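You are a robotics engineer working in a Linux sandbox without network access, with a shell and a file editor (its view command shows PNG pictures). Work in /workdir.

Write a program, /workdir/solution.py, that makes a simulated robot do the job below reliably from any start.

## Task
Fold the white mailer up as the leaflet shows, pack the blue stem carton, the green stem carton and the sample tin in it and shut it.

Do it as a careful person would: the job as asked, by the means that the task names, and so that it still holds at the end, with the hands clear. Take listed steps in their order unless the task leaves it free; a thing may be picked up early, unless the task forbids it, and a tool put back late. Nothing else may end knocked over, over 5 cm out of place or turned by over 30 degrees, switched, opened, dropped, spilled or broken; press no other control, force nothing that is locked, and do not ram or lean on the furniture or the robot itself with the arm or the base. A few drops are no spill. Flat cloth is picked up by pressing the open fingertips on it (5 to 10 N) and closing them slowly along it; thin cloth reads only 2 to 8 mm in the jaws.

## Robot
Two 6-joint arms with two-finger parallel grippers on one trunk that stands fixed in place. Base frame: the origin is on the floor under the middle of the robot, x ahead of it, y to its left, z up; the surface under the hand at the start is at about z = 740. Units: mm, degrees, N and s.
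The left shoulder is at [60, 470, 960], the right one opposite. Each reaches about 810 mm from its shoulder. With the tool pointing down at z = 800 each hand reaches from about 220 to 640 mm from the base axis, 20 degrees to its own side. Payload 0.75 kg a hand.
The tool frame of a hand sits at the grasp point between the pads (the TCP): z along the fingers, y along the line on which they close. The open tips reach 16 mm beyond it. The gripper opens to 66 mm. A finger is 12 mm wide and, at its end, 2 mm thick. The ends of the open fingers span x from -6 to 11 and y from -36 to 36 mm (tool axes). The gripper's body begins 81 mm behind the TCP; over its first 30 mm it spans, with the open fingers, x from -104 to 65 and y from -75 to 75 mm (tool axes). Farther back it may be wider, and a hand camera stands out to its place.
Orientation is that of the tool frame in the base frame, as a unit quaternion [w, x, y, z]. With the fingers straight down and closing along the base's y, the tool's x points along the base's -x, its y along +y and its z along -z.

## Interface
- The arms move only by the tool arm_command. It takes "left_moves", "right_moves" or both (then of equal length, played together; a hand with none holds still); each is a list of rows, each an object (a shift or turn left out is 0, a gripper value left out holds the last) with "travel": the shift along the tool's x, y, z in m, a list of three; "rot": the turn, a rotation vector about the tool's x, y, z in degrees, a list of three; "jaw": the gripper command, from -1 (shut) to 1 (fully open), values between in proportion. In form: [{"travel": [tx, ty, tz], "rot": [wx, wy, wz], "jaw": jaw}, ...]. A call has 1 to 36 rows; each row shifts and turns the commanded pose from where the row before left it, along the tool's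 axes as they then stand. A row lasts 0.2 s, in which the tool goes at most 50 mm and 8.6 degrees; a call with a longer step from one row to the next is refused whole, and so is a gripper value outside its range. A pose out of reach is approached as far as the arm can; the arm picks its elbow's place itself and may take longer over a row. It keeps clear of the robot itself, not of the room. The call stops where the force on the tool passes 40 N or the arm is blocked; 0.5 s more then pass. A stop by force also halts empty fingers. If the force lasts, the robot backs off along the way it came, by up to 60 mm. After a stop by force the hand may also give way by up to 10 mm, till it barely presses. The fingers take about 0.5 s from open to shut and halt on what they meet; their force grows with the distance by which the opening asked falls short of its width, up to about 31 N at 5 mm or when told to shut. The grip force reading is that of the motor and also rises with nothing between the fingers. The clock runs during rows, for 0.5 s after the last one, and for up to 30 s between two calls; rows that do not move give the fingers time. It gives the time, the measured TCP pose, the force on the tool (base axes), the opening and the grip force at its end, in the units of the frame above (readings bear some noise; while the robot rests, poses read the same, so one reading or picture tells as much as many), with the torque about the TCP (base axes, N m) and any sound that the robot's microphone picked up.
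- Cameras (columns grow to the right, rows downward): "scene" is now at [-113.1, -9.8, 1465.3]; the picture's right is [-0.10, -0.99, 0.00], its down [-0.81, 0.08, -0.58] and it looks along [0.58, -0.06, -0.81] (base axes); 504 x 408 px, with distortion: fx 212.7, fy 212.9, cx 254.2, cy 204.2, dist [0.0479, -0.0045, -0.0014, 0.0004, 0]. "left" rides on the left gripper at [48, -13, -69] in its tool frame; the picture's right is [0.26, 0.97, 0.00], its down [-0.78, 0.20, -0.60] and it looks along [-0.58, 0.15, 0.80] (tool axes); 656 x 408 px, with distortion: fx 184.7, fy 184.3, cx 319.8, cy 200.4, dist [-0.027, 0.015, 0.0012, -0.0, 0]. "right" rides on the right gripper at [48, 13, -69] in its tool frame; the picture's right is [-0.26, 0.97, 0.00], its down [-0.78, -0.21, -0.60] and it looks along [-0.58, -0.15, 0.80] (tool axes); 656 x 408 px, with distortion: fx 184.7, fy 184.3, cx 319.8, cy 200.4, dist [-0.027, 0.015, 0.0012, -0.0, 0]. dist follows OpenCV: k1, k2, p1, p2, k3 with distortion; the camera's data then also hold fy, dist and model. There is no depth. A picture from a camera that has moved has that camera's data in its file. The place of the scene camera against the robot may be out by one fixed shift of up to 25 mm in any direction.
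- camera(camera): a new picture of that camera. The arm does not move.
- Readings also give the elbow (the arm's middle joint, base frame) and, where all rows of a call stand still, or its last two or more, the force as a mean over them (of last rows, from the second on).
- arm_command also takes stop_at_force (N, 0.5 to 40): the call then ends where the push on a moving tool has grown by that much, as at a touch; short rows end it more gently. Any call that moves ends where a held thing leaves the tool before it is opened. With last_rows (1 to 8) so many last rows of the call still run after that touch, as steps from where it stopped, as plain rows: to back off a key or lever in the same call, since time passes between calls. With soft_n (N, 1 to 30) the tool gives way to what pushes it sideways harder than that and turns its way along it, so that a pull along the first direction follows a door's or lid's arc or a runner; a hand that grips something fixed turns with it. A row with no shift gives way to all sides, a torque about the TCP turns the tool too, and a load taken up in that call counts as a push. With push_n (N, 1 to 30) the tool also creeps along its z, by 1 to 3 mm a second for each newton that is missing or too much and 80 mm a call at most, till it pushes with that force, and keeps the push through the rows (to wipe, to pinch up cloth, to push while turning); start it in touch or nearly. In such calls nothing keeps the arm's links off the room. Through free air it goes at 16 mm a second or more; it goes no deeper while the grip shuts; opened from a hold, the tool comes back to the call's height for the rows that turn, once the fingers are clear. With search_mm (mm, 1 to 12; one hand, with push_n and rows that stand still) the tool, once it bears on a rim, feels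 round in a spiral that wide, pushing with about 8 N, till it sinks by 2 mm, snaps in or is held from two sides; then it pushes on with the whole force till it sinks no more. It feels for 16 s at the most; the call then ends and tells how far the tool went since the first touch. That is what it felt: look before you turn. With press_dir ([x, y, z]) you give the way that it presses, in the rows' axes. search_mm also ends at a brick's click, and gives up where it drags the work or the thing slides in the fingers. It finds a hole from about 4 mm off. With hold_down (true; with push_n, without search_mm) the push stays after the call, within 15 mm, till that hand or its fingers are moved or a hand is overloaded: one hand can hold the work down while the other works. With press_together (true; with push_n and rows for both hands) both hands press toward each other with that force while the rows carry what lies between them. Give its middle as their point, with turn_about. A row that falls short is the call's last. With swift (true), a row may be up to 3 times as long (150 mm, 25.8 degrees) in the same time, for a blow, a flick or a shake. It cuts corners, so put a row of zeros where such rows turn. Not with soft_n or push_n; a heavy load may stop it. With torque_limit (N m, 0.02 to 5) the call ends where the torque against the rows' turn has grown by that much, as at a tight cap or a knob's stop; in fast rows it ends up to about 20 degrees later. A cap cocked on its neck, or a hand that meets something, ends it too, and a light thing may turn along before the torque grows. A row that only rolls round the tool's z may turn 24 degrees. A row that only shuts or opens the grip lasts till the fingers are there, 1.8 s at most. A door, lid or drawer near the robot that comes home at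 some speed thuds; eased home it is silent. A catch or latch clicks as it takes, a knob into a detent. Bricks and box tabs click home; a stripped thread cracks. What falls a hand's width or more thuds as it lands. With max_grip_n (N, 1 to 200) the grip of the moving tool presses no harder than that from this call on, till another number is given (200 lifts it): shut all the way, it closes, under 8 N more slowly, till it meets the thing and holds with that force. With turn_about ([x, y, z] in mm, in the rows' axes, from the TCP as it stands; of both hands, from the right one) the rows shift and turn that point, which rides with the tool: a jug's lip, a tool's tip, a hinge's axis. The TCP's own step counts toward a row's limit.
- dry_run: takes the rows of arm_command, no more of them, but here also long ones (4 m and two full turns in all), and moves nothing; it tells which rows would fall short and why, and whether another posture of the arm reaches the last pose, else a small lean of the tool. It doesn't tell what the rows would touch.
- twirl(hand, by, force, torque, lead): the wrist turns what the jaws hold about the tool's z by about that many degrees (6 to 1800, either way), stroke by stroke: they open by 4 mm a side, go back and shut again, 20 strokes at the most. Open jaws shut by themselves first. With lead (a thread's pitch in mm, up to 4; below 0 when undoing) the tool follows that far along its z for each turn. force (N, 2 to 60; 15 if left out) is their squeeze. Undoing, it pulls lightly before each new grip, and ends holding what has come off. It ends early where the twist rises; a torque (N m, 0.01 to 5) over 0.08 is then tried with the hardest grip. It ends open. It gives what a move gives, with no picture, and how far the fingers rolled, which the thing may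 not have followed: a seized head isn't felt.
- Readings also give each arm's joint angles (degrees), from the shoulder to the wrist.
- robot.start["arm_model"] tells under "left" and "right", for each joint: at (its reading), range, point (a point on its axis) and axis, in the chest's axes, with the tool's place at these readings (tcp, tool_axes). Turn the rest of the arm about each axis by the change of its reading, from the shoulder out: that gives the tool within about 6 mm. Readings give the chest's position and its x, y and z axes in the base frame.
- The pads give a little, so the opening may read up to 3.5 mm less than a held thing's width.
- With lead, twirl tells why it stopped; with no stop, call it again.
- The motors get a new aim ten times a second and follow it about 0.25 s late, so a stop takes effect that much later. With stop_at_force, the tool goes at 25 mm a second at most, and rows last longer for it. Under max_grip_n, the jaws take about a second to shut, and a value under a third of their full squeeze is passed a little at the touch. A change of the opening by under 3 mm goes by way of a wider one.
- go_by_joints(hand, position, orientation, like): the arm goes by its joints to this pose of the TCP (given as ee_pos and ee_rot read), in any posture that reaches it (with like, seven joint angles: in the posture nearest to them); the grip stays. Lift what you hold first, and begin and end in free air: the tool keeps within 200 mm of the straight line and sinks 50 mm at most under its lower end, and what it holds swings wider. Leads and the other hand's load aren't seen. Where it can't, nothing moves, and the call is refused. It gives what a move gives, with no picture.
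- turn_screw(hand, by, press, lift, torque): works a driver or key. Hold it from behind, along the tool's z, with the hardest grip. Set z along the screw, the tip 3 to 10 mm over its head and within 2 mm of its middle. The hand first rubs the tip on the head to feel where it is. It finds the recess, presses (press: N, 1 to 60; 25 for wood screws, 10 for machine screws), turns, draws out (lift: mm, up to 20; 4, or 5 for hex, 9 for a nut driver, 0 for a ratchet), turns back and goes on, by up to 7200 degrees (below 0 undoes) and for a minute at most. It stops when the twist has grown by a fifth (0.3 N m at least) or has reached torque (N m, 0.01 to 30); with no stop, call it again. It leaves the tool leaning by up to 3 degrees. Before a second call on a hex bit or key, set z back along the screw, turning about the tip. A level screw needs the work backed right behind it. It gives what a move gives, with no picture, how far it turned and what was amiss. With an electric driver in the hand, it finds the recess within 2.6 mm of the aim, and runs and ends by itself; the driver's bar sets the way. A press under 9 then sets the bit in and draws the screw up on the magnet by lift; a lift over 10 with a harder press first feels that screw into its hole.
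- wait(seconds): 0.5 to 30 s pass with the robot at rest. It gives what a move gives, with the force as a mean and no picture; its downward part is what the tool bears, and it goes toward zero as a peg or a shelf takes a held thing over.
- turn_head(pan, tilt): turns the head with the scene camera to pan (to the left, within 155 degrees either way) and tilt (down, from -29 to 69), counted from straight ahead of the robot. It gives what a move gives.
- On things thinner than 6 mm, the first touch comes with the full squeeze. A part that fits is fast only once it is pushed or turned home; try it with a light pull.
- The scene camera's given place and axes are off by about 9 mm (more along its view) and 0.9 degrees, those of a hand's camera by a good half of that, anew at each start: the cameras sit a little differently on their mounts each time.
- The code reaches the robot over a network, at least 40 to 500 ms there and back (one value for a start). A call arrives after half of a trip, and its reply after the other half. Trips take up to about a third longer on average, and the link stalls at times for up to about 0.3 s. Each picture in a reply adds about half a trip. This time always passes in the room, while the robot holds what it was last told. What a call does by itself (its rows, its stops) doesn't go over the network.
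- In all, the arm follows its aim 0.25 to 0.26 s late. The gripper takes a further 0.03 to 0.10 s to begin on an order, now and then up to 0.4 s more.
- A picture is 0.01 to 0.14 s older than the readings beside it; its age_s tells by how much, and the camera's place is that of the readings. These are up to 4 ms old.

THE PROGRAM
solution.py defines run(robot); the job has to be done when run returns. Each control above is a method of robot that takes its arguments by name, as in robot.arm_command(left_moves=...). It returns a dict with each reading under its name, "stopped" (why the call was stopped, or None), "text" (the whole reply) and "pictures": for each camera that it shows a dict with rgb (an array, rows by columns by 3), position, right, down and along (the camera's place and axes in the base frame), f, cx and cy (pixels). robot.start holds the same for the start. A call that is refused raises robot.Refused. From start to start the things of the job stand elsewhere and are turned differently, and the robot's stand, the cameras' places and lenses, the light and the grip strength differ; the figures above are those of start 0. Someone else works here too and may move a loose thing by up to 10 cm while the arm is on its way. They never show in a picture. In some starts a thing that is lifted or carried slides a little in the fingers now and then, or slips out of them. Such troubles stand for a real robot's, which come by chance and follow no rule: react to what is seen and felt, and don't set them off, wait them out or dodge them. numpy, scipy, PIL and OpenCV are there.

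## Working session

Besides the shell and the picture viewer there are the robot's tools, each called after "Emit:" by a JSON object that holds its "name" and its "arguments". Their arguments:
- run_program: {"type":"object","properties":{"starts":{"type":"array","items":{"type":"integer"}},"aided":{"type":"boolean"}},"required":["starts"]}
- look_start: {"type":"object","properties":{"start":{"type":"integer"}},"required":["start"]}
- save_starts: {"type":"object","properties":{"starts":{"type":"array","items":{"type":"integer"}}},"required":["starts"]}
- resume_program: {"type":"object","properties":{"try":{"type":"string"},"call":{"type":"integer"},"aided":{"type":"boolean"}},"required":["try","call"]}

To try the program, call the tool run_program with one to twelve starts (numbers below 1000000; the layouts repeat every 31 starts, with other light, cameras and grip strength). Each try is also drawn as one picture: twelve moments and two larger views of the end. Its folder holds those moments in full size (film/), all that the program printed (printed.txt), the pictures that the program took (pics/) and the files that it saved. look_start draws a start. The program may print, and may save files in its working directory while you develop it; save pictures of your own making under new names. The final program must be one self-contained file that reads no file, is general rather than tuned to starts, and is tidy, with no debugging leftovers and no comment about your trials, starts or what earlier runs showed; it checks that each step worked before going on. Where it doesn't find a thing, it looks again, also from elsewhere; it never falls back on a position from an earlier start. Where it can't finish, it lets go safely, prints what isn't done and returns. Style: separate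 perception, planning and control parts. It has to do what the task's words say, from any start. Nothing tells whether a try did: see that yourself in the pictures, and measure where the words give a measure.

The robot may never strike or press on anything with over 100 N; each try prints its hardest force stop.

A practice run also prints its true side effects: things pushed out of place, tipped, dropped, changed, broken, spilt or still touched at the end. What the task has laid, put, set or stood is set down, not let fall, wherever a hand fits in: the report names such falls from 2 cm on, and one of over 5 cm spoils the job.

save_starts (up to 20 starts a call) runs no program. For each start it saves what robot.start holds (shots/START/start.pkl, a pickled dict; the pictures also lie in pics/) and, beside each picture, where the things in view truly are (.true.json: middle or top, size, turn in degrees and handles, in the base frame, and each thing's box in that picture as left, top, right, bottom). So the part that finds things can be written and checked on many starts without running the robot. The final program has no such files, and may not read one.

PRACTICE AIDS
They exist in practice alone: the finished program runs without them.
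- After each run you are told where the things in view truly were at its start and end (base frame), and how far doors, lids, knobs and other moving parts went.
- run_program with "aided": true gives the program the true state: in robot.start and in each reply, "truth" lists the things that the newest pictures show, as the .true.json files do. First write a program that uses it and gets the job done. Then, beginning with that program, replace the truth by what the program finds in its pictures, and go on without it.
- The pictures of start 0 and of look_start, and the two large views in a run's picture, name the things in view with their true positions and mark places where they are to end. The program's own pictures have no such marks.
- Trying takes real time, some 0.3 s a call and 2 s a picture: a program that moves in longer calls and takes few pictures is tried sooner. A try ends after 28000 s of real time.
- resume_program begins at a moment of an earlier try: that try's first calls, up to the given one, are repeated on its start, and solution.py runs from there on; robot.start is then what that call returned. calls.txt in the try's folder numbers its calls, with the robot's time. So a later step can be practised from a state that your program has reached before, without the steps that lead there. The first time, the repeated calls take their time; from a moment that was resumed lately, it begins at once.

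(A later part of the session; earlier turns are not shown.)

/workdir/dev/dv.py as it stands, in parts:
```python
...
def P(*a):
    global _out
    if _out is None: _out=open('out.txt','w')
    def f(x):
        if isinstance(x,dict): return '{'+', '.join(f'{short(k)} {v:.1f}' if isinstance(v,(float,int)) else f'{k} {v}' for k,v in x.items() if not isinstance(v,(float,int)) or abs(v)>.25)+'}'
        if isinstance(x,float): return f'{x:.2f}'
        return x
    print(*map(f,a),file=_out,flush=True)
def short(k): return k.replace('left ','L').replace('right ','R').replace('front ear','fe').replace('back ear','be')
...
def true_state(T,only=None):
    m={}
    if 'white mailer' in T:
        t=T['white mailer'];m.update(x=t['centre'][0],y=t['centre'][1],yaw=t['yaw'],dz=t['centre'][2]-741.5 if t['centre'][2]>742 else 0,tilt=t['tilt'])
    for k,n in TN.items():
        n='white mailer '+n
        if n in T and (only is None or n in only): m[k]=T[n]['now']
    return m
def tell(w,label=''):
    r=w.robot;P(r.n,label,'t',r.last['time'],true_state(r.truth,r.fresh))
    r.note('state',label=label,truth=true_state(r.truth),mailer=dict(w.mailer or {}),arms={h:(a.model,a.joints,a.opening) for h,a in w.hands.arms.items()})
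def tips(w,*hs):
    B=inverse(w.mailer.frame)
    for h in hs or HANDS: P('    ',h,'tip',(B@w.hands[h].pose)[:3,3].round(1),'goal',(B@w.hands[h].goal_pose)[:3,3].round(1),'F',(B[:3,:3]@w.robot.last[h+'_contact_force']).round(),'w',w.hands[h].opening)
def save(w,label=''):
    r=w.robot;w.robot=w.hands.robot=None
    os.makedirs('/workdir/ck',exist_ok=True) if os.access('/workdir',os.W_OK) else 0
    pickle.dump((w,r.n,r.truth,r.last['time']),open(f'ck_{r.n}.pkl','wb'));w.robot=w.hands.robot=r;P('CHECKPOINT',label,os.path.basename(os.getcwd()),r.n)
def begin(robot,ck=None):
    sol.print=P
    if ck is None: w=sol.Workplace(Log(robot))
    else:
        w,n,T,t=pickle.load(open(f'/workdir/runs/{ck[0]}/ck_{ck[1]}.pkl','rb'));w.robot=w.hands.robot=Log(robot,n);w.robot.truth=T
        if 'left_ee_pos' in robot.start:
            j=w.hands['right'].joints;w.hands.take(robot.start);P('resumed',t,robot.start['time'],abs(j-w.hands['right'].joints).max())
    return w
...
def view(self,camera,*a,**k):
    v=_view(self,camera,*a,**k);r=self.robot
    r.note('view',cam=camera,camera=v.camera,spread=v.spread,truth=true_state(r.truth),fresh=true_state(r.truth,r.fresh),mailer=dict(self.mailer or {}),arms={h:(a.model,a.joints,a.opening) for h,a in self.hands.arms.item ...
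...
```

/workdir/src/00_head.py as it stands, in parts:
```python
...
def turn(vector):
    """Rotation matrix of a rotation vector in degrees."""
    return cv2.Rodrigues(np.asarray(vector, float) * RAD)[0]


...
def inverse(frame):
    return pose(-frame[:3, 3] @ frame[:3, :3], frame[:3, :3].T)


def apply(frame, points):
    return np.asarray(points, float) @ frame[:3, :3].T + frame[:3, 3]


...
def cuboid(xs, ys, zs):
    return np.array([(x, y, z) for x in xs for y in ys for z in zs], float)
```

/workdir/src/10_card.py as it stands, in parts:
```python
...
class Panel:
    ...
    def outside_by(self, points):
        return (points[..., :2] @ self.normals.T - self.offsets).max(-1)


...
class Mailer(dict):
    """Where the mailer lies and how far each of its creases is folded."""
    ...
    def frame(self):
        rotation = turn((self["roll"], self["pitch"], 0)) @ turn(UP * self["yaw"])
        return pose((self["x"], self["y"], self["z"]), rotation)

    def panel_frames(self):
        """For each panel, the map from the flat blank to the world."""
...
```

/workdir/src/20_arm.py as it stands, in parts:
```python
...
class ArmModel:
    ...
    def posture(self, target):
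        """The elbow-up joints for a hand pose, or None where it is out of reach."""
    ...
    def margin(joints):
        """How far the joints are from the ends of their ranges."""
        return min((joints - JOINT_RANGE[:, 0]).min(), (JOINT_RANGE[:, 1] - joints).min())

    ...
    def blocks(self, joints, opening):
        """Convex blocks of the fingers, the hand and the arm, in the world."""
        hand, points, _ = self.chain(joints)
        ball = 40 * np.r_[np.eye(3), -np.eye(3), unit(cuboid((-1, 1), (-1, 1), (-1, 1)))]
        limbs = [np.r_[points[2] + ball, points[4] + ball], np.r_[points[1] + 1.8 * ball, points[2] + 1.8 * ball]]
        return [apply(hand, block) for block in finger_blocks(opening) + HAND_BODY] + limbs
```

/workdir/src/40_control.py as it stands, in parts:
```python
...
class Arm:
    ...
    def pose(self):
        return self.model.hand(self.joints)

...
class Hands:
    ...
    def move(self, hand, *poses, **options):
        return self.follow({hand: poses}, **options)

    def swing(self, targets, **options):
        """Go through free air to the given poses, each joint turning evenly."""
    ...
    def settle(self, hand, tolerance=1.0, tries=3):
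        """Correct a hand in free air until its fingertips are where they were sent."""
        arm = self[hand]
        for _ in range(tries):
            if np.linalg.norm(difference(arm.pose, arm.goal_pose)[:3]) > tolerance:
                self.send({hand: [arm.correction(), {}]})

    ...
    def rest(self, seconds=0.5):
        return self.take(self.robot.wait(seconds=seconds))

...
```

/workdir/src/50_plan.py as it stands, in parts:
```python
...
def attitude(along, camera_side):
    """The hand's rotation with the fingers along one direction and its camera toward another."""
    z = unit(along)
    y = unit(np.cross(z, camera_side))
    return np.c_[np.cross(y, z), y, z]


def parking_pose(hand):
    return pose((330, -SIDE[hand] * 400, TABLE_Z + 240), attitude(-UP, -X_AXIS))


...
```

Emit:
{"name": "resume_program", "arguments": {"try": "011_start14", "call": 74, "aided": true}}

```text
start 14: the program ran to its end; ended at 186 s after 15 calls; force stops 0; side effects: stem mailer is still touched; picture: runs/012_start14/film.png
truly, at the start (base frame, mm): white mailer middle [390.0, -103.0, 741.0], turned -97.0 degrees; blue stem carton middle [433.0, 169.0, 749.0], turned 9.0 degrees; white mailer inside top [394.0, -104.0, 743.0], turned -97.0 degrees; green stem carton middle [411.0, -459.0, 749.0], turned -29.0 degrees; sample tin middle [474.0, -349.0, 748.0], turned -98.0 degrees; white mailer right inner wall middle [365.0, -291.0, 741.0], turned to 0.0 degrees (shut 90.0, open 0.0); white mailer right wall top middle [370.0, -257.0, 741.0], turned to 0.0 degrees (shut 90.0, open 0.0); white mailer right outer wall middle [374.0, -222.0, 741.0], turned to -0.0 degrees (shut 90.0, open 0.0); white mailer right front ear middle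 [292.0, -200.0, 741.0], turned to -0.0 degrees (shut 90.0, open 0.0); white mailer right back ear middle [459.0, -222.0, 741.0], turned to 0.0 degrees (shut 90.0, open 0.0); white mailer left front ear middle [321.0, 16.0, 741.0], turned to -0.0 degrees (shut 90.0, open 0.0); white mailer right lid wing middle [545.0, -225.0, 741.0], turned to 0.0 degrees (shut 90.0, open 0.0); white mailer left outer wall middle [405.0, 16.0, 741.0], turned to -0.0 degrees (shut 90.0, open 0.0); white mailer left wall top middle [410.0, 50.0, 741.0], turned to 0.0 degrees (shut 90.0, open 0.0); white mailer front wall middle [305.0, -92.0, 741.0], turned to 0.0 degrees (shut 90.0, open 0.0); white mailer back wall middle [475.0, -114.0, 741.0], turned to -0.0 degrees (shut 90.0, open 0.0)
truly, at the end (base frame, mm): white mailer middle [390.0, -103.0, 741.0], turned -97.0 degrees; blue stem carton middle [433.0, 169.0, 749.0], turned 9.0 degrees; white mailer inside top [394.0, -104.0, 743.0], turned -97.0 degrees; green stem carton middle [411.0, -459.0, 749.0], turned -29.0 degrees; sample tin middle [474.0, -349.0, 748.0], turned -98.0 degrees; white mailer left outer wall middle [405.0, 16.0, 741.0], turned to 0.0 degrees (shut 90.0, open 0.0); white mailer right inner wall middle [365.0, -291.0, 743.0], turned to 0.9 degrees (shut 90.0, open 0.0); white mailer right wall top middle [370.0, -257.0, 742.0], turned to 0.7 degrees (shut 90.0, open 0.0); white mailer left wall top middle [410.0, 50.0, 742.0], turned to -0.0 degrees (shut 90.0, open 0.0); white mailer left front ear middle [321.0, 15.0, 742.0], turned to 0.0 degrees (shut 90.0, open 0.0); white mailer left back ear middle [487.0, -6.0, 742.0], turned to 0.0 degrees (shut 90.0, open 0.0); white mailer front wall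 middle [305.0, -92.0, 742.0], turned to 0.0 degrees (shut 90.0, open 0.0); white mailer back wall middle [475.0, -114.0, 741.0], turned to 0.0 degrees (shut 90.0, open 0.0); white mailer right outer wall middle [374.0, -222.0, 742.0], turned to 0.2 degrees (shut 90.0, open 0.0); white mailer left inner wall middle [414.0, 84.0, 742.0], turned to -0.0 degrees (shut 90.0, open 0.0); white mailer right back ear middle [459.0, -222.0, 742.0], turned to -0.0 degrees (shut 90.0, open 0.0)
truly, parts that move: white mailer right inner wall turns from 90 (shut) to 0 (open) degrees: 0 at the start, 0 to 2.1 on the way, 0.9 at the end; white mailer right wall top turns from 90 (shut) to 0 (open) degrees: 0 at the start, 0 to 2.3 on the way, 0.7 at the end; white mailer right outer wall turns from 90 (shut) to 0 (open) degrees: -0 at the start, -0 to 2.1 on the way, 0.2 at the end; white mailer right front ear turns from 90 (shut) to 0 (open) degrees: -0 at the start, -0 to -0 on the way, 0 at the end; white mailer right back ear turns from 90 (shut) to 0 (open) degrees: 0 at the start, 0 to 0 on the way, -0 at the end; white mailer left front ear turns from 90 (shut) to 0 (open) degrees: -0 at the start, -0 to -0 on the way, 0 at the end; white mailer right lid wing turns from 90 (shut) to 0 (open) degrees: 0 at the start, 0 to 0 on the way, 0 at the end; white mailer left outer wall turns from 90 (shut) to 0 (open) degrees: -0 at the start, -0 to -0 on the way, 0 at the end
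```

```bash
cd /workdir && ./o
```

```text
== /workdir/runs/012_start14
resumed 163.50 163.50 0.02
down [222.5  -0.7] 46.00 0.00 [0.0, -0.0, -0.0, 390.0, -103.0] [ 3. -3.  5.]
closed [219.   -1.2] 34.80 2.50 [0.0, -0.0, -0.0, 390.0, -103.0] [ 6. -2.  8.]
2 [218.7   3.9] 26.40 2.70 [1.4, 0.5, 0.3, 390.0, -103.0] [ 1.  7. -8.]
4 [218.4   9.6] 26.40 2.00 [2.1, 2.3, 2.1, 390.0, -103.0] [-1.  9. -9.]
7 [207.1  20.5] 10.40 0.00 [0.2, 0.7, 0.9, 390.0, -103.0] [-4.  5. -8.]
10 [201.8  29.7] 0.00 11.20 [0.2, 0.7, 0.9, 390.0, -103.0] [-4.  8. -9.]
14 [199.9  40.4] 0.00 10.60 [0.2, 0.7, 0.9, 390.0, -103.0] [-4.  8. -8.]
18 [199.2  51. ] 0.00 10.80 [0.2, 0.7, 0.9, 390.0, -103.0] [-3.  8. -6.]
22 [198.1  61.7] 0.00 11.40 [0.2, 0.7, 0.9, 390.0, -103.0] [-2.  1.  5.]
CHECKPOINT  012_start14 89
14:00:52
```

```bash
cd /workdir && cat > solution.py <<'E'
import sys; sys.path.insert(0,'/workdir/dev')
from dv import *
def run(robot):
    w=begin(robot,('012_start14',89)); H=w.hands
    B=w.mailer.frame
    def ang(): 
        t=true_state(w.robot.truth); return [t['right '+k] for k in('outer','top','inner')]+[t['x'],t['y']]
    op=40
    def at(x,z,tilt,op=op): return B@pose((x,0,z),turn((0,tilt,0))@attitude(-UP,(0,-1,0)))@pose((0,op/2,0))
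    def show(l=''): P(l,(inverse(B)@H['right'].pose@pose((0,-H['right'].opening/2,0)))[[0,2],3].round(1),H['right'].opening,ang(),(B[:3,:3].T@w.robot.last['right_contact_force']).round())
    T=35
    H.move('right',at(224,25,T),at(224,5,T),opening=op,max_grip_n=200); H.settle('right')
    H.move('right',at(224,-0.3,T),pace=3); H.settle('right',.4); show('down')
    H.move('right',at(216,-0.3,T),pace=3); show('in')
    w.view('right')
    for a in (2,4,7,10,14,18,22):
        r=128-a*.5
        H.move('right',at(88.3+r*np.cos(a*RAD),r*np.sin(a*RAD),T+min(a,10),op),pace=3); show(a)
    w.view('right'); w.view('left')
    save(w)
E
```

```text
(no output)
```

Emit:
{"name": "resume_program", "arguments": {"try": "012_start14", "call": 89, "aided": true}}

```text
start 14: the program ran to its end; ended at 203 s after 18 calls; force stops 0; side effects: stem mailer is still touched; stem mailer right inner is still touched; picture: runs/013_start14/film.png
truly, at the start (base frame, mm): white mailer middle [390.0, -103.0, 741.0], turned -97.0 degrees; blue stem carton middle [433.0, 169.0, 749.0], turned 9.0 degrees; white mailer inside top [394.0, -104.0, 743.0], turned -97.0 degrees; green stem carton middle [411.0, -459.0, 749.0], turned -29.0 degrees; sample tin middle [474.0, -349.0, 748.0], turned -98.0 degrees; white mailer right inner wall middle [365.0, -291.0, 741.0], turned to 0.0 degrees (shut 90.0, open 0.0); white mailer right wall top middle [370.0, -257.0, 741.0], turned to 0.0 degrees (shut 90.0, open 0.0); white mailer right outer wall middle [374.0, -222.0, 741.0], turned to -0.0 degrees (shut 90.0, open 0.0); white mailer right front ear middle [292.0, -200.0, 741.0], turned to -0.0 degrees (shut 90.0, open 0.0); white mailer right back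 ear middle [459.0, -222.0, 741.0], turned to 0.0 degrees (shut 90.0, open 0.0); white mailer left front ear middle [321.0, 16.0, 741.0], turned to -0.0 degrees (shut 90.0, open 0.0); white mailer right lid wing middle [545.0, -225.0, 741.0], turned to 0.0 degrees (shut 90.0, open 0.0); white mailer left outer wall middle [405.0, 16.0, 741.0], turned to -0.0 degrees (shut 90.0, open 0.0); white mailer left wall top middle [410.0, 50.0, 741.0], turned to 0.0 degrees (shut 90.0, open 0.0); white mailer front wall middle [305.0, -92.0, 741.0], turned to 0.0 degrees (shut 90.0, open 0.0); white mailer back wall middle [475.0, -114.0, 741.0], turned to -0.0 degrees (shut 90.0, open 0.0)
truly, at the end (base frame, mm): white mailer middle [390.0, -103.0, 741.0], turned -97.0 degrees; blue stem carton middle [433.0, 169.0, 749.0], turned 9.0 degrees; white mailer inside top [394.0, -104.0, 743.0], turned -97.0 degrees; green stem carton middle [411.0, -459.0, 749.0], turned -29.0 degrees; sample tin middle [474.0, -349.0, 748.0], turned -98.0 degrees; white mailer right inner wall middle [366.0, -284.0, 777.0], turned to 7.4 degrees (shut 90.0, open 0.0); white mailer left outer wall middle [406.0, 16.0, 742.0], turned to 0.0 degrees (shut 90.0, open 0.0); white mailer right wall top middle [370.0, -254.0, 760.0], turned to 8.3 degrees (shut 90.0, open 0.0); white mailer left wall top middle [410.0, 50.0, 742.0], turned to -0.0 degrees (shut 90.0, open 0.0); white mailer right outer wall middle [374.0, -221.0, 750.0], turned to 15.6 degrees (shut 90.0, open 0.0); white mailer left front ear middle [321.0, 15.0, 742.0], turned to 0.0 degrees (shut 90.0, open 0.0); white mailer left back ear middle [487.0, -7.0, 742.0], turned to 0.0 degrees (shut 90.0, open 0.0); white mailer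 front wall middle [305.0, -92.0, 742.0], turned to 0.0 degrees (shut 90.0, open 0.0); white mailer back wall middle [475.0, -115.0, 741.0], turned to 0.0 degrees (shut 90.0, open 0.0); white mailer left inner wall middle [415.0, 84.0, 742.0], turned to -0.0 degrees (shut 90.0, open 0.0); white mailer right back ear middle [459.0, -222.0, 742.0], turned to -0.0 degrees (shut 90.0, open 0.0)
truly, parts that move: white mailer right inner wall turns from 90 (shut) to 0 (open) degrees: 0 at the start, 0 to 7.4 on the way, 7.4 at the end; white mailer right wall top turns from 90 (shut) to 0 (open) degrees: 0 at the start, 0 to 8.3 on the way, 8.3 at the end; white mailer right outer wall turns from 90 (shut) to 0 (open) degrees: -0 at the start, -0 to 15.6 on the way, 15.6 at the end; white mailer right front ear turns from 90 (shut) to 0 (open) degrees: -0 at the start, -0 to -0 on the way, -0 at the end; white mailer right back ear turns from 90 (shut) to 0 (open) degrees: 0 at the start, 0 to 0 on the way, -0 at the end; white mailer left front ear turns from 90 (shut) to 0 (open) degrees: -0 at the start, -0 to -0 on the way, 0 at the end; white mailer right lid wing turns from 90 (shut) to 0 (open) degrees: 0 at the start, 0 to 0 on the way, 0 at the end; white mailer left outer wall turns from 90 (shut) to 0 (open) degrees: -0 at the start, -0 to -0 on the way, 0 at the end
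```

```bash
cd /workdir && ./o
```

```text
== /workdir/runs/013_start14
resumed 185.40 185.70 0.10
down [223.7  -0.4] 39.60 [0.2, 0.7, 0.9, 390.0, -103.0] [ 5. -8. 14.]
in [223.5  -0.4] 39.80 [0.2, 0.7, 0.8, 390.0, -103.0] [ 18. -12.  21.]
2 [217.8   2.6] 40.40 [1.7, 0.7, 0.8, 390.0, -103.0] [-1.  7. -9.]
4 [215.4   6.9] 40.20 [3.7, 1.9, 1.6, 390.0, -103.0] [-1.  8. -9.]
7 [213.3  14.3] 40.20 [6.1, 3.2, 2.8, 390.0, -103.0] [-2.  4. -8.]
10 [211.1  20.7] 40.20 [8.1, 4.3, 3.8, 390.0, -103.0] [-1.  6. -3.]
14 [208.6  26.6] 40.20 [9.7, 5.8, 5.1, 390.0, -103.0] [ 1.  4. -9.]
18 [203.3  34.3] 40.20 [12.9, 7.2, 6.4, 390.0, -103.0] [ 2. -0. -8.]
22 [199.1  41.7] 40.00 [15.5, 8.3, 7.4, 390.0, -103.0] [ 2. -2. -9.]
CHECKPOINT  013_start14 107
14:03:48
```

```bash
cd /workdir && cat > solution.py <<'E'
import sys; sys.path.insert(0,'/workdir/dev')
from dv import *
def run(robot):
    w=begin(robot,('013_start14',107)); H=w.hands
    B=w.mailer.frame
    def ang(): 
        t=true_state(w.robot.truth); return [t['right '+k] for k in('outer','top','inner')]+[t['x'],t['y']]
    def at(x,z,tilt,op=0): return B@pose((x,0,z),turn((0,tilt,0))@attitude(-UP,(0,-1,0)))@pose((0,op/2,0))
    def show(l=''): P(l,(inverse(B)@H['right'].pose@pose((0,-H['right'].opening/2,0)))[[0,2],3].round(1),H['right'].opening,ang(),(B[:3,:3].T@w.robot.last['right_contact_force']).round(),w.robot.last['time'])
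    H.move('right',at(178,66,45,40)); show('up')
    H.move('right',at(235,20,45,40)); show('released')
    H.rest(5); show('5s')
    H.move('right',at(235,5,66),opening=0)
    H.move('right',at(200,5,66)); show('under')
    def arc(a,r): return at(88.3+r*np.cos(a*RAD)+3*np.sin(a*RAD),r*np.sin(a*RAD)-3*np.cos(a*RAD),min(66,max(0,115-a)))
    H.move('right',arc(20,95),arc(35,70),arc(45,55)); show('45')
    H.move('right',arc(12,60)); show('released')
    for a in (70,90,90,110,130):
        H.move('right',*[arc(b,55) for b in np.arange(max(20,a-70),a+1,10)]); show(a)
        if a==90: w.view('left');w.view('right')
        H.move('right',*[arc(b,55) for b in np.arange(a,max(15,a-70),-10)]); show('released')
        H.rest(5); show('5s')
    H.rest(30); show('30s')
    save(w)
E
```

```text
(no output)
```

Emit:
{"name": "resume_program", "arguments": {"try": "013_start14", "call": 107, "aided": true}}

```text
start 14: the program ran to its end; ended at 315 s after 27 calls; force stops 4, the hardest at 51 N; side effects: stem mailer is still touched; picture: runs/014_start14/film.png
truly, at the start (base frame, mm): white mailer middle [390.0, -103.0, 741.0], turned -97.0 degrees; blue stem carton middle [433.0, 169.0, 749.0], turned 9.0 degrees; white mailer inside top [394.0, -104.0, 743.0], turned -97.0 degrees; green stem carton middle [411.0, -459.0, 749.0], turned -29.0 degrees; sample tin middle [474.0, -349.0, 748.0], turned -98.0 degrees; white mailer right inner wall middle [365.0, -291.0, 741.0], turned to 0.0 degrees (shut 90.0, open 0.0); white mailer right wall top middle [370.0, -257.0, 741.0], turned to 0.0 degrees (shut 90.0, open 0.0); white mailer right outer wall middle [374.0, -222.0, 741.0], turned to -0.0 degrees (shut 90.0, open 0.0);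 white mailer right front ear middle [292.0, -200.0, 741.0], turned to -0.0 degrees (shut 90.0, open 0.0); white mailer right back ear middle [459.0, -222.0, 741.0], turned to 0.0 degrees (shut 90.0, open 0.0); white mailer left front ear middle [321.0, 16.0, 741.0], turned to -0.0 degrees (shut 90.0, open 0.0); white mailer right lid wing middle [545.0, -225.0, 741.0], turned to 0.0 degrees (shut 90.0, open 0.0); white mailer left outer wall middle [405.0, 16.0, 741.0], turned to -0.0 degrees (shut 90.0, open 0.0); white mailer left wall top middle [410.0, 50.0, 741.0], turned to 0.0 degrees (shut 90.0, open 0.0); white mailer front wall middle [305.0, -92.0, 741.0], turned to 0.0 degrees (shut 90.0, open 0.0); white mailer back wall middle [475.0, -114.0, 741.0], turned to -0.0 degrees (shut 90.0, open 0.0)
truly, at the end (base frame, mm): white mailer middle [391.0, -104.0, 741.0], turned -98.0 degrees; blue stem carton middle [433.0, 169.0, 749.0], turned 9.0 degrees; white mailer inside top [395.0, -105.0, 743.0], turned -98.0 degrees; green stem carton middle [436.0, -363.0, 749.0], turned -29.0 degrees; sample tin middle [477.0, -344.0, 748.0], turned -96.0 degrees; white mailer right outer wall middle [375.0, -223.0, 747.0], turned to 9.1 degrees (shut 90.0, open 0.0); white mailer left outer wall middle [406.0, 15.0, 742.0], turned to 0.0 degrees (shut 90.0, open 0.0); white mailer right wall top middle [371.0, -257.0, 752.0], turned to 0.8 degrees (shut 90.0, open 0.0); white mailer right inner wall middle [366.0, -290.0, 758.0], turned to 0.9 degrees (shut 90.0, open 0.0); white mailer left wall top middle [411.0, 49.0, 742.0], turned to -0.0 degrees (shut 90.0, open 0.0); white mailer left front ear middle [322.0, 15.0, 742.0], turned to 0.0 degrees (shut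 90.0, open 0.0); white mailer left back ear middle [488.0, -7.0, 742.0], turned to 0.0 degrees (shut 90.0, open 0.0); white mailer front wall middle [306.0, -93.0, 742.0], turned to 0.0 degrees (shut 90.0, open 0.0); white mailer right back ear middle [460.0, -223.0, 742.0], turned to 0.1 degrees (shut 90.0, open 0.0); white mailer back wall middle [476.0, -115.0, 741.0], turned to -0.0 degrees (shut 90.0, open 0.0); white mailer right front ear middle [293.0, -201.0, 742.0], turned to -0.0 degrees (shut 90.0, open 0.0)
truly, parts that move: white mailer right inner wall turns from 90 (shut) to 0 (open) degrees: 0 at the start, 0 to 7.6 on the way, 0.9 at the end; white mailer right wall top turns from 90 (shut) to 0 (open) degrees: 0 at the start, 0 to 8.6 on the way, 0.8 at the end; white mailer right outer wall turns from 90 (shut) to 0 (open) degrees: -0 at the start, -0 to 28.8 on the way, 9.1 at the end; white mailer right front ear turns from 90 (shut) to 0 (open) degrees: -0 at the start, -0 to -0 on the way, -0 at the end; white mailer right back ear turns from 90 (shut) to 0 (open) degrees: 0 at the start, 0 to 0.1 on the way, 0.1 at the end; white mailer left front ear turns from 90 (shut) to 0 (open) degrees: -0 at the start, -0 to -0 on the way, 0 at the end; white mailer right lid wing turns from 90 (shut) to 0 (open) degrees: 0 at the start, 0 to 0 on the way, 0 at the end; white mailer left outer wall turns from 90 (shut) to 0 (open) degrees: -0 at the start, -0 to -0 on the way, 0 at the end
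```

```bash
cd /workdir && ./o
```

```text
== /workdir/runs/014_start14
resumed 202.80 203.00 0.01
up [179.6  63.1] 40.20 [28.8, 8.6, 7.6, 390.0, -103.0] [ 3.  1. -8.] 204.30
released [235.3  20.8] 40.00 [9.3, 0.9, 1.0, 390.0, -103.0] [-2.  3.  3.] 206.30
5s [235.6  20.1] 40.00 [9.3, 0.9, 1.0, 390.0, -103.0] [-1. -1.  4.] 211.90
STOP 111 stopped in row 5 (right hand): the force on the tool passed its limit at 51 N (the readings are
STOP 112 stopped in row 4 (right hand): the force on the tool passed its limit at 47 N (the readings are
under [215.6  38. ] 0.00 [9.1, 0.9, 1.0, 390.0, -104.0] [-3.  9. -2.] 214.70
45 [132.4  47.3] 0.00 [9.1, 0.9, 1.0, 390.0, -104.0] [ 8. -6. 19.] 217.10
STOP 114 stopped in row 3 (right hand): the force on the tool passed its limit at 46 N (the readings are
released [133.3  51.1] 0.00 [9.1, 0.9, 1.0, 390.0, -104.0] [2. 1. 4.] 218.20
STOP 115 stopped in row 4 (right hand): the force on the tool passed its limit at 46 N (the readings are
70 [132.4  50.8] 0.00 [9.1, 0.9, 1.0, 390.0, -104.0] [-1. -0.  4.] 219.60
released [136.8  32.3] 0.00 [9.1, 0.9, 1.0, 390.0, -104.0] [  2. -14.  31.] 223.30
5s [137.   32.6] 0.00 [9.1, 0.9, 1.0, 390.0, -104.0] [  3. -15.  31.] 228.90
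90 [89.8 60.9] 0.00 [9.1, 0.9, 1.0, 391.0, -104.0] [ 6. -9.  2.] 232.70
released [134.7  30.5] 0.00 [9.1, 0.9, 1.0, 391.0, -104.0] [ 1. -7. 10.] 236.80
5s [134.8  31. ] 0.00 [9.1, 0.9, 1.0, 391.0, -104.0] [ 2. -5.  9.] 242.40
90 [90.2 62.3] 0.00 [9.1, 0.9, 1.0, 391.0, -104.0] [ 7. -8.  2.] 246.40
released [135.1  31.2] 0.00 [9.1, 0.9, 1.0, 391.0, -104.0] [-1. -7.  8.] 250.30
5s [135.1  31.3] 0.00 [9.1, 0.9, 1.0, 391.0, -104.0] [ 1. -5.  8.] 255.90
110 [71.9 58.3] 0.00 [9.1, 0.9, 1.0, 391.0, -104.0] [ 9. -7.  1.] 260.50
released [124.   46.3] 0.00 [9.1, 0.9, 0.9, 391.0, -104.0] [ 1. -7.  7.] 264.90
5s [124.   46.4] 0.00 [9.1, 0.8, 0.9, 391.0, -104.0] [ 0. -3.  5.] 270.50
130 [54.6 50.3] 0.00 [9.1, 0.8, 0.9, 391.0, -104.0] [11. -7.  1.] 275.30
released [108.3  56.5] 0.00 [9.1, 0.8, 0.9, 391.0, -104.0] [-1.  1.  4.] 279.20
5s [108.9  56. ] 0.00 [9.1, 0.8, 0.9, 391.0, -104.0] [-1. -3.  4.] 284.80
30s [109.6  54. ] 0.00 [9.1, 0.8, 0.9, 391.0, -104.0] [-0. -1.  1.] 315.30
CHECKPOINT  014_start14 134
14:07:38
```

```bash
cd /workdir && cat > solution.py <<'E'
import sys; sys.path.insert(0,'/workdir/dev')
from dv import *
def run(robot):
    w=begin(robot,('013_start14',107)); H=w.hands
    B=w.mailer.frame
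    def ang(): 
        t=true_state(w.robot.truth); return [t['right '+k] for k in('outer','top','inner')]+[t['x'],t['y'],t['tilt']]
    def at(x,z,tilt,op=40): return B@pose((x,0,z),turn((0,tilt,0))@attitude(-UP,(0,-1,0)))@pose((0,op/2,0))
    def show(l=''): P(l,(inverse(B)@H['right'].pose@pose((0,-H['right'].opening/2,0)))[[0,2],3].round(1),H['right'].opening,ang(),(B[:3,:3].T@w.robot.last['right_contact_force']).round(),w.robot.last['time'])
    def arc(a,r=110): return at(88.3+r*np.cos(a*RAD),r*np.sin(a*RAD),min(45,75-a))
    last=20
    for a in (45,60,75,90,90,100):
        H.move('right',*[arc(b) for b in np.linspace(last,a,6)]); show(a)
        if a==90: H.rest(5)
        last=max(15,a-55)
        H.move('right',*[at(88.3+140*np.cos(b*RAD),140*np.sin(b*RAD),min(45,75-b)) for b in (a-15,a-30,last)]); show('released')
        H.rest(5); show('5s')
        last=sum(ang()[:2])
        H.move('right',arc(last-5,145),arc(last-5))
    H.move('right',arc(last-5,145))
    H.rest(30); show('30s')
    save(w)
E
```

```text
(no output)
```

Emit:
{"name": "resume_program", "arguments": {"try": "013_start14", "call": 107, "aided": true}}

```text
start 14: the program ran to its end; ended at 328 s after 28 calls; force stops 0; side effects: stem mailer is still touched; picture: runs/015_start14/film.png
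truly, at the start (base frame, mm): white mailer middle [390.0, -103.0, 741.0], turned -97.0 degrees; blue stem carton middle [433.0, 169.0, 749.0], turned 9.0 degrees; white mailer inside top [394.0, -104.0, 743.0], turned -97.0 degrees; green stem carton middle [411.0, -459.0, 749.0], turned -29.0 degrees; sample tin middle [474.0, -349.0, 748.0], turned -98.0 degrees; white mailer right inner wall middle [365.0, -291.0, 741.0], turned to 0.0 degrees (shut 90.0, open 0.0); white mailer right wall top middle [370.0, -257.0, 741.0], turned to 0.0 degrees (shut 90.0, open 0.0); white mailer right outer wall middle [374.0, -222.0, 741.0], turned to -0.0 degrees (shut 90.0, open 0.0); white mailer right front ear middle [292.0, -200.0, 741.0], turned to -0.0 degrees (shut 90.0, open 0.0); white mailer right back ear middle [459.0, -222.0, 741.0], turned to 0.0 degrees (shut 90.0, open 0.0); white mailer left front ear middle [321.0, 16.0, 741.0], turned to -0.0 degrees (shut 90.0, open 0.0); white mailer right lid wing middle [545.0, -225.0, 741.0], turned to 0.0 degrees (shut 90.0, open 0.0); white mailer left outer wall middle [405.0, 16.0, 741.0], turned to -0.0 degrees (shut 90.0, open 0.0); white mailer left wall top middle [410.0, 50.0, 741.0], turned to 0.0 degrees (shut 90.0, open 0.0); white mailer front wall middle [305.0, -92.0, 741.0], turned to 0.0 degrees (shut 90.0, open 0.0); white mailer back wall middle [475.0, -114.0, 741.0], turned to -0.0 degrees (shut 90.0, open 0.0)
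truly, at the end (base frame, mm): white mailer middle [390.0, -104.0, 741.0], turned -97.0 degrees; blue stem carton middle [433.0, 169.0, 749.0], turned 9.0 degrees; white mailer inside top [394.0, -104.0, 743.0], turned -97.0 degrees; green stem carton middle [411.0, -459.0, 749.0], turned -29.0 degrees; sample tin middle [474.0, -349.0, 748.0], turned -98.0 degrees; white mailer right inner wall middle [370.0, -253.0, 821.0], turned to 1.2 degrees (shut 90.0, open 0.0); white mailer left outer wall middle [406.0, 15.0, 742.0], turned to 0.1 degrees (shut 90.0, open 0.0); white mailer right wall top middle [373.0, -233.0, 793.0], turned to 1.1 degrees (shut 90.0, open 0.0); white mailer left wall top middle [410.0, 50.0, 742.0], turned to -0.0 degrees (shut 90.0, open 0.0); white mailer left front ear middle [321.0, 15.0, 742.0], turned to 0.0 degrees (shut 90.0, open 0.0); white mailer left back ear middle [487.0, -7.0, 742.0], turned to 0.0 degrees (shut 90.0, open 0.0); white mailer front wall middle [305.0, -93.0, 742.0], turned to 0.0 degrees (shut 90.0, open 0.0); white mailer back wall middle [475.0, -115.0, 741.0], turned to 0.0 degrees (shut 90.0, open 0.0); white mailer right outer wall middle [376.0, -211.0, 766.0], turned to 51.1 degrees (shut 90.0, open 0.0); white mailer left inner wall middle [414.0, 84.0, 742.0], turned to -0.0 degrees (shut 90.0, open 0.0); white mailer right back ear middle [459.0, -222.0, 742.0], turned to -0.0 degrees (shut 90.0, open 0.0)
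truly, parts that move: white mailer right inner wall turns from 90 (shut) to 0 (open) degrees: 0 at the start, 0 to 8.1 on the way, 1.2 at the end; white mailer right wall top turns from 90 (shut) to 0 (open) degrees: 0 at the start, 0 to 9.1 on the way, 1.1 at the end; white mailer right outer wall turns from 90 (shut) to 0 (open) degrees: -0 at the start, -0 to 98 on the way, 51.1 at the end; white mailer right front ear turns from 90 (shut) to 0 (open) degrees: -0 at the start, -0 to -0 on the way, -0 at the end; white mailer right back ear turns from 90 (shut) to 0 (open) degrees: 0 at the start, 0 to 0 on the way, -0 at the end; white mailer left front ear turns from 90 (shut) to 0 (open) degrees: -0 at the start, -0 to -0 on the way, 0 at the end; white mailer right lid wing turns from 90 (shut) to 0 (open) degrees: 0 at the start, 0 to 0 on the way, 0 at the end; white mailer left outer wall turns from 90 (shut) to 0 (open) degrees: -0 at the start, -0 to 0.1 on the way, 0.1 at the end
```

```bash
cd /workdir && ./o
```

```text
== /workdir/runs/015_start14
resumed 202.80 203.00 0.01
45 [167.5  76. ] 40.20 [38.1, 9.1, 8.1, 390.0, -103.0, 0] [ 1.  0. -8.] 205.50
released [223.6  36.8] 40.00 [12.7, 0.4, 0.6, 390.0, -103.0, 0] [-0.  2.  4.] 207.90
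5s [224.3  35.8] 40.00 [12.7, 0.4, 0.6, 390.0, -103.0, 0] [-0. -0.  4.] 213.50
60 [145.3  94.9] 40.00 [55.3, 6.9, 6.0, 390.0, -103.0, 0] [ 7. -9. -1.] 218.50
released [223.9  37.1] 40.00 [21.7, 0.6, 0.8, 390.0, -103.0, 0] [-1.  3.  6.] 221.50
5s [224.6  36.1] 40.00 [21.7, 0.6, 0.8, 390.0, -103.0, 0] [0. 1. 5.] 227.10
75 [118.  106.1] 40.20 [71.2, 6.3, 5.4, 390.0, -104.0, 0] [10. -9. -0.] 232.10
released [221.3  48.4] 40.00 [30.8, 0.8, 1.0, 390.0, -104.0, 0] [-2.  2.  4.] 235.30
5s [221.7  47.6] 40.00 [30.7, 0.8, 0.9, 390.0, -104.0, 0] [-1. -0.  4.] 240.90
90 [ 90.1 109.7] 40.00 [87.0, 5.0, 4.2, 390.0, -104.0, 0] [11. -7.  1.] 246.40
released [203.8  81.5] 40.00 [47.1, 1.1, 1.2, 390.0, -104.0, 0] [-2.  1.  5.] 255.40
5s [204.4  80.6] 40.00 [47.1, 1.1, 1.2, 390.0, -104.0, 0] [-2. -0.  4.] 261.00
90 [ 90.1 109.6] 40.00 [88.0, 3.8, 3.2, 390.0, -104.0, 0] [13. -9.  1.] 265.60
released [203.7  81.4] 40.00 [49.0, 1.2, 1.3, 390.0, -104.0, 0] [-2.  0.  4.] 274.60
5s [204.   80.6] 40.00 [49.0, 1.2, 1.3, 390.0, -104.0, 0] [-1. -1.  3.] 280.20
100 [ 70.9 108.3] 40.00 [98.0, 3.9, 3.3, 390.0, -104.0, 0] [14. -8.  1.] 286.00
released [188.6  99.2] 40.00 [51.1, 1.2, 1.3, 390.0, -104.0, 0] [-2.  5.  0.] 289.40
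5s [189.2  98.5] 40.00 [51.1, 1.2, 1.3, 390.0, -104.0, 0] [-2.  5. -0.] 295.00
30s [189.5 106.5] 40.00 [51.1, 1.1, 1.2, 390.0, -104.0, 0] [-2.  3. -4.] 328.20
CHECKPOINT  015_start14 135
14:12:51
```

```bash
cd /workdir && cat > solution.py <<'E'
import sys; sys.path.insert(0,'/workdir/dev')
from dv import *
def run(robot):
    w=begin(robot,('015_start14',135)); H=w.hands
    B=w.mailer.frame
    def ang(): 
        t=true_state(w.robot.truth); return [t['right '+k] for k in('outer','top','inner')]+[t['x'],t['y'],t['tilt']]
    def at(x,z,tilt,op=40): return B@pose((x,0,z),turn((0,tilt,0))@attitude(-UP,(0,-1,0)))@pose((0,op/2,0))
    def show(l=''): P(l,(inverse(B)@H['right'].pose@pose((0,-H['right'].opening/2,0)))[[0,2],3].round(1),H['right'].opening,ang(),(B[:3,:3].T@w.robot.last['right_contact_force']).round(),w.robot.last['time'])
    def arc(a,r=110): return at(88.3+r*np.cos(a*RAD),r*np.sin(a*RAD),np.clip(75-a,-10,45))
    last=46
    for a,holds in ((100,(2,5,30)),(120,(0,2,5,30)),(135,(0,10))):
      for hold in holds:
        H.move('right',arc(last-5,145),arc(last-5))
        H.move('right',*[arc(b) for b in np.linspace(last,a,6)]); 
        if hold: H.rest(hold)
        show((a,hold))
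        H.move('right',*[arc(b,125) for b in np.linspace(a,a*.5-5,6)],arc(a*.5-5,145)); show('released')
        last=sum(ang()[:2])
    save(w)
E
```

```text
(no output)
```

Emit:
{"name": "resume_program", "arguments": {"try": "015_start14", "call": 135, "aided": true}}

```text
start 14: the program ran to its end; ended at 494 s after 34 calls; force stops 1, the hardest at 40 N; side effects: none; picture: runs/016_start14/film.png
truly, at the start (base frame, mm): white mailer middle [390.0, -103.0, 741.0], turned -97.0 degrees; blue stem carton middle [433.0, 169.0, 749.0], turned 9.0 degrees; white mailer inside top [394.0, -104.0, 743.0], turned -97.0 degrees; green stem carton middle [411.0, -459.0, 749.0], turned -29.0 degrees; sample tin middle [474.0, -349.0, 748.0], turned -98.0 degrees; white mailer right inner wall middle [365.0, -291.0, 741.0], turned to 0.0 degrees (shut 90.0, open 0.0); white mailer right wall top middle [370.0, -257.0, 741.0], turned to 0.0 degrees (shut 90.0, open 0.0); white mailer right outer wall middle [374.0, -222.0, 741.0], turned to -0.0 degrees (shut 90.0, open 0.0); white mailer right front ear middle [292.0, -200.0, 741.0], turned to -0.0 degrees (shut 90.0, open 0.0); white mailer right back ear middle [459.0, -222.0, 741.0], turned to 0.0 degrees (shut 90.0, open 0.0); white mailer left front ear middle [321.0, 16.0, 741.0], turned to -0.0 degrees (shut 90.0, open 0.0); white mailer right lid wing middle [545.0, -225.0, 741.0], turned to 0.0 degrees (shut 90.0, open 0.0); white mailer left outer wall middle [405.0, 16.0, 741.0], turned to -0.0 degrees (shut 90.0, open 0.0); white mailer left wall top middle [410.0, 50.0, 741.0], turned to 0.0 degrees (shut 90.0, open 0.0); white mailer front wall middle [305.0, -92.0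, 741.0], turned to 0.0 degrees (shut 90.0, open 0.0); white mailer back wall middle [475.0, -114.0, 741.0], turned to -0.0 degrees (shut 90.0, open 0.0)
truly, at the end (base frame, mm): white mailer middle [394.0, -101.0, 742.0], turned -97.0 degrees; blue stem carton middle [433.0, 169.0, 749.0], turned 9.0 degrees; white mailer inside top [398.0, -102.0, 743.0], turned -97.0 degrees; green stem carton middle [411.0, -459.0, 749.0], turned -29.0 degrees; sample tin middle [474.0, -349.0, 748.0], turned -98.0 degrees; white mailer left outer wall middle [409.0, 18.0, 742.0], turned to 0.0 degrees (shut 90.0, open 0.0); white mailer right inner wall middle [380.0, -220.0, 837.0], turned to 1.4 degrees (shut 90.0, open 0.0); white mailer left front ear middle [324.0, 17.0, 742.0], turned to 0.0 degrees (shut 90.0, open 0.0); white mailer left wall top middle [413.0, 52.0, 742.0], turned to -0.0 degrees (shut 90.0, open 0.0); white mailer left back ear middle [491.0, -3.0, 742.0], turned to 0.0 degrees (shut 90.0, open 0.0); white mailer front wall middle [310.0, -91.0, 742.0], turned to 0.2 degrees (shut 90.0, open 0.0); white mailer right wall top middle [381.0, -210.0, 805.0], turned to 1.3 degrees (shut 90.0, open 0.0); white mailer back wall middle [480.0, -112.0, 741.0], turned to -0.0 degrees (shut 90.0, open 0.0); white mailer left inner wall middle [417.0, 86.0, 742.0], turned to -0.1 degrees (shut 90.0, open 0.0); white mailer right outer wall middle [383.0, -199.0, 772.0], turned to 71.3 degrees (shut 90.0, open 0.0); white mailer left lid wing middle [575.0, -22.0, 742.0], turned to 0.0 degrees (shut 90.0, open 0.0)
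truly, parts that move: white mailer right inner wall turns from 90 (shut) to 0 (open) degrees: 0 at the start, 0 to 8.1 on the way, 1.4 at the end; white mailer right wall top turns from 90 (shut) to 0 (open) degrees: 0 at the start, 0 to 9.1 on the way, 1.3 at the end; white mailer right outer wall turns from 90 (shut) to 0 (open) degrees: -0 at the start, -0 to 123.6 on the way, 71.3 at the end; white mailer right front ear turns from 90 (shut) to 0 (open) degrees: -0 at the start, -0 to -0 on the way, -0 at the end; white mailer right back ear turns from 90 (shut) to 0 (open) degrees: 0 at the start, 0 to 0 on the way, 0 at the end; white mailer left front ear turns from 90 (shut) to 0 (open) degrees: -0 at the start, -0 to -0 on the way, 0 at the end; white mailer right lid wing turns from 90 (shut) to 0 (open) degrees: 0 at the start, 0 to 0 on the way, 0 at the end; white mailer left outer wall turns from 90 (shut) to 0 (open) degrees: -0 at the start, -0 to 0.6 on the way, 0 at the end
```

```bash
cd /workdir && ./o
```

```text
== /workdir/runs/016_start14
resumed 328.20 328.20 0.03
(100, 2) [ 69.3 108.1] 40.00 [98.7, 3.2, 2.6, 390.0, -104.0, 0] [10. -4. -0.] 336.00
released [192.3 100.5] 40.00 [54.4, 1.4, 1.4, 390.0, -104.0, 0] [-6.  9. -7.] 340.10
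(100, 5) [ 70.  107.5] 40.00 [98.6, 2.9, 2.4, 390.0, -104.0, 0] [ 9. -6.  0.] 350.20
released [191.6  99.5] 40.00 [55.5, 1.4, 1.4, 390.0, -104.0, 0] [-6.  9. -6.] 354.30
(100, 30) [ 68.6 107.8] 40.00 [99.3, 2.9, 2.4, 390.0, -104.0, 0] [ 3. -1.  2.] 389.50
released [191.6 100.8] 40.00 [56.2, 1.4, 1.4, 390.0, -104.0, 0] [-5.  9. -6.] 393.50
(120, 0) [35.3 94.7] 40.00 [118.0, 3.2, 2.6, 390.0, -104.0, 0] [14. -9. -0.] 398.50
released [173.6 116.6] 40.00 [61.1, 1.4, 1.4, 390.0, -104.0, 0] [-6.  7. -6.] 402.90
(120, 2) [34.5 94.7] 40.00 [118.6, 2.9, 2.2, 390.0, -104.0, 0] [11. -6.  1.] 410.50
released [172.2 117.8] 40.00 [66.3, 1.4, 1.4, 390.0, -104.0, 0] [-7.  8. -5.] 414.90
(120, 5) [35.2 95.4] 40.00 [118.4, 2.5, 1.9, 390.0, -104.0, 0] [10. -6.  2.] 425.30
released [171.7 117.9] 40.00 [68.1, 1.4, 1.4, 390.0, -104.0, 0] [-8.  9. -5.] 429.70
(120, 30) [32.9 94.1] 40.00 [119.7, 2.6, 2.0, 390.0, -104.0, 0] [ 2. -1.  0.] 465.40
released [172.3 117.5] 40.00 [69.3, 1.4, 1.4, 390.0, -104.0, 0] [-7.  8. -5.] 470.00
STOP 164 stopped in row 17 (right hand): the force on the tool passed its limit at 40 N (the readings ar
(135, 0) [24.  94.8] 35.20 [122.0, 3.1, 2.7, 392.0, -103.0, 0] [-8.  6. -1.] 476.00
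  >> 165 right hand out of reach, approached as far as the arm can: row 3 (row 3: the arm would meet the other arm; short by 6.0 mm and 0.0 degrees)
released [ 11.8 100.4] 32.20 [123.6, 3.3, 2.8, 397.0, -100.0, 0] [31. -8.  3.] 477.20
  >> 166 right hand out of reach, approached as far as the arm can: row 1 (row 1: the arm would meet the other arm; short by 15.0 mm and 3.0 degrees)
  >> 167 right hand out of reach, approached as far as the arm can: row 1 (row 1: the arm would meet the other arm; short by 26.0 mm and 2.0 degrees)
(135, 10) [ 11.  100.1] 32.20 [123.6, 3.3, 2.8, 397.0, -99.0, 0] [16.  2.  6.] 489.40
released [145.3 146.2] 35.20 [71.3, 1.3, 1.4, 394.0, -101.0, 0] [-8.  6. -4.] 494.00
CHECKPOINT  016_start14 169
14:18:45
```

```bash
cd /workdir && cat >> dev/dv.py <<'E'

# ---- clearance helpers
from scipy.spatial import ConvexHull
def planes(b): return np.unique(ConvexHull(b).equations.round(5),axis=0)
def sdf(b,p): e=planes(b); return (p@e[:,:3].T+e[:,3]).max(1)
def dense(b,n=7):
    s=np.linspace(0,1,n)[:,None,None,None]; return (s*b[:,None]+(1-s)*b[None]).reshape(-1,3)
PP={}
for i_,(n_,p_) in enumerate(PANELS.items()):
    lo,hi=p_.outline.min(0),p_.outline.max(0); g=cuboid(np.arange(lo[0],hi[0],3),np.arange(lo[1],hi[1],3),[0])
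    PP[n_]=np.r_[g[p_.outside_by(g)<0],EDGES.points[EDGES.panel==i_]]
BN=['f-','f+','r-','r+','rail','wrist','mount','cam','fore','upper']
PLATFORM=cuboid((-300,200),(-700,700),(600,833))
def clear(w,state,mailer=None,lim=8):
    """state {hand:(pose,opening)}"""
    out=[];bl={}
    for h in HANDS:
        a=w.hands[h]
        if h in state:
            j=a.model.posture(state[h][0])
            if j is None: out.append(f'{h} UNREACHABLE'); continue
            if a.model.margin(j)<8 or abs(j[4])<12: out.append(f'{h} joints {j.round()}')
            bl[h]=a.model.blocks(j,state[h][1])
        else: bl[h]=a.model.blocks(a.joints,a.opening)
    for h in bl:
        if h not in state: continue
        for n,b in zip(BN[:9],bl[h]):
            if n[0]!='f' or n=='fore':
                if b[:,2].min()-TABLE_Z<lim: out.append(f'{h[0]}.{n}-table {b[:,2].min()-TABLE_Z:.0f}')
            d=sdf(PLATFORM,dense(b)).min()
            if d<lim+8: out.append(f'{h[0]}.{n}-platform {d:.0f}')
            for pn,f in (mailer or w.mailer).panel_frames().items():
                d=sdf(b,apply(f,PP[pn])).min()-1.5
                if d<(lim if n[:2] not in('f-','f+') else 2): out.append(f'{h[0]}.{n}-{short(pn)} {d:.0f}')
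    if len(bl)==2:
        d=min((min(sdf(a,dense(b)).min(),sdf(b,dense(a)).min()),m,n) for m,a in zip(BN[:9],bl['left']) for n,b in zip(BN[:9],bl['right']))
        if d[0]<25: out.append(f'l.{d[1]}-r.{d[2]} {d[0]:.0f}')
    return '; '.join(out)
def truth(w,*names):
    t=true_state(w.robot.truth,w.robot.fresh); return {short(k):t.get(k,'?') for k in names}
E
cat > solution.py <<'E'
import sys; sys.path.insert(0,'/workdir/dev')
from dv import *
def run(robot):
    w=begin(robot,('009_start14',67)); H=w.hands
    goal=Mailer({'x':420,'y':-95,'yaw':-90})
    for k in range(2):
        B=w.mailer.frame
        R=attitude(-UP,(0,-1,0))
        H.swing({'right':B@pose((0,20,60),R)},opening=66)
        H.move('right',B@pose((0,20,8),R)); H.settle('right')
        H.move('right',B@pose((0,20,1.5),R),pace=3,push=-5*UP); tips(w,'right')
        H.move('right',goal.frame@pose((0,20,1.5),R),pace=6,push=-5*UP); tips(w,'right')
        H.move('right',goal.frame@pose((0,20,15),R),goal.frame@pose((20,0,130),R),pace=20)
        f=Fit([w.view('right'),w.view('scene')],goal,{'x':10,'y':10,'yaw':5},(14,10,7,5,3,2,2)); w.mailer=f.mailer
        P(f.agreement,w.mailer); tell(w)
    H.swing({'right':parking_pose('right')})
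    save(w)
E
```

```text
(no output)
```

Emit:
{"name": "resume_program", "arguments": {"try": "009_start14", "call": 67, "aided": true}}

```text
start 14: the program ran to its end; ended at 181 s after 24 calls; force stops 0; side effects: none; picture: runs/017_start14/film.png
truly, at the start (base frame, mm): white mailer middle [390.0, -103.0, 741.0], turned -97.0 degrees; blue stem carton middle [433.0, 169.0, 749.0], turned 9.0 degrees; white mailer inside top [394.0, -104.0, 743.0], turned -97.0 degrees; green stem carton middle [411.0, -459.0, 749.0], turned -29.0 degrees; sample tin middle [474.0, -349.0, 748.0], turned -98.0 degrees; white mailer right inner wall middle [365.0, -291.0, 741.0], turned to 0.0 degrees (shut 90.0, open 0.0); white mailer right wall top middle [370.0, -257.0, 741.0], turned to 0.0 degrees (shut 90.0, open 0.0); white mailer right outer wall middle [374.0, -222.0, 741.0], turned to -0.0 degrees (shut 90.0, open 0.0); white mailer right front ear middle [292.0, -200.0, 741.0], turned to -0.0 degrees (shut 90.0, open 0.0); white mailer right back ear middle [459.0, -222.0, 741.0], turned to 0.0 degrees (shut 90.0, open 0.0); white mailer left front ear middle [321.0, 16.0, 741.0], turned to -0.0 degrees (shut 90.0, open 0.0); white mailer right lid wing middle [545.0, -225.0, 741.0], turned to 0.0 degrees (shut 90.0, open 0.0); white mailer left outer wall middle [405.0, 16.0, 741.0], turned to -0.0 degrees (shut 90.0, open 0.0); white mailer left wall top middle [410.0, 50.0, 741.0], turned to 0.0 degrees (shut 90.0, open 0.0); white mailer front wall middle [305.0, -92.0, 741.0], turned to 0.0 degrees (shut 90.0, open 0.0); white mailer back wall middle [475.0, -114.0, 741.0], turned to -0.0 degrees (shut 90.0, open 0.0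)
truly, at the end (base frame, mm): white mailer middle [406.0, -94.0, 742.0], turned -97.0 degrees; blue stem carton middle [433.0, 169.0, 749.0], turned 9.0 degrees; white mailer inside top [410.0, -95.0, 743.0], turned -97.0 degrees; green stem carton middle [411.0, -459.0, 749.0], turned -29.0 degrees; sample tin middle [474.0, -349.0, 748.0], turned -98.0 degrees; white mailer right inner wall middle [381.0, -282.0, 742.0], turned to -0.0 degrees (shut 90.0, open 0.0); white mailer right wall top middle [386.0, -248.0, 742.0], turned to -0.0 degrees (shut 90.0, open 0.0); white mailer right outer wall middle [390.0, -213.0, 742.0], turned to 0.0 degrees (shut 90.0, open 0.0); white mailer right front ear middle [308.0, -191.0, 742.0], turned to -0.0 degrees (shut 90.0, open 0.0); white mailer right back ear middle [475.0, -213.0, 742.0], turned to 0.0 degrees (shut 90.0, open 0.0); white mailer right lid wing middle [561.0, -216.0, 742.0], turned to 0.0 degrees (shut 90.0, open 0.0); white mailer front wall middle [321.0, -83.0, 742.0], turned to 0.1 degrees (shut 90.0, open 0.0); white mailer left inner wall middle [430.0, 93.0, 742.0], turned to -0.0 degrees (shut 90.0, open 0.0); white mailer back wall middle [491.0, -105.0, 742.0], turned to -0.0 degrees (shut 90.0, open 0.0); white mailer left wall top middle [426.0, 59.0, 742.0], turned to -0.0 degrees (shut 90.0, open 0.0)
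truly, parts that move: white mailer right inner wall turns from 90 (shut) to 0 (open) degrees: 0 at the start, 0 to 0 on the way, -0 at the end; white mailer right wall top turns from 90 (shut) to 0 (open) degrees: 0 at the start, 0 to 0 on the way, -0 at the end; white mailer right outer wall turns from 90 (shut) to 0 (open) degrees: -0 at the start, -0 to -0 on the way, 0 at the end; white mailer right front ear turns from 90 (shut) to 0 (open) degrees: -0 at the start, -0 to -0 on the way, -0 at the end; white mailer right back ear turns from 90 (shut) to 0 (open) degrees: 0 at the start, 0 to 0 on the way, 0 at the end; white mailer left front ear turns from 90 (shut) to 0 (open) degrees: -0 at the start, -0 to -0 on the way, 0 at the end; white mailer right lid wing turns from 90 (shut) to 0 (open) degrees: 0 at the start, 0 to 0 on the way, 0 at the end; white mailer left outer wall turns from 90 (shut) to 0 (open) degrees: -0 at the start, -0 to -0 on the way, 0 at the end
```

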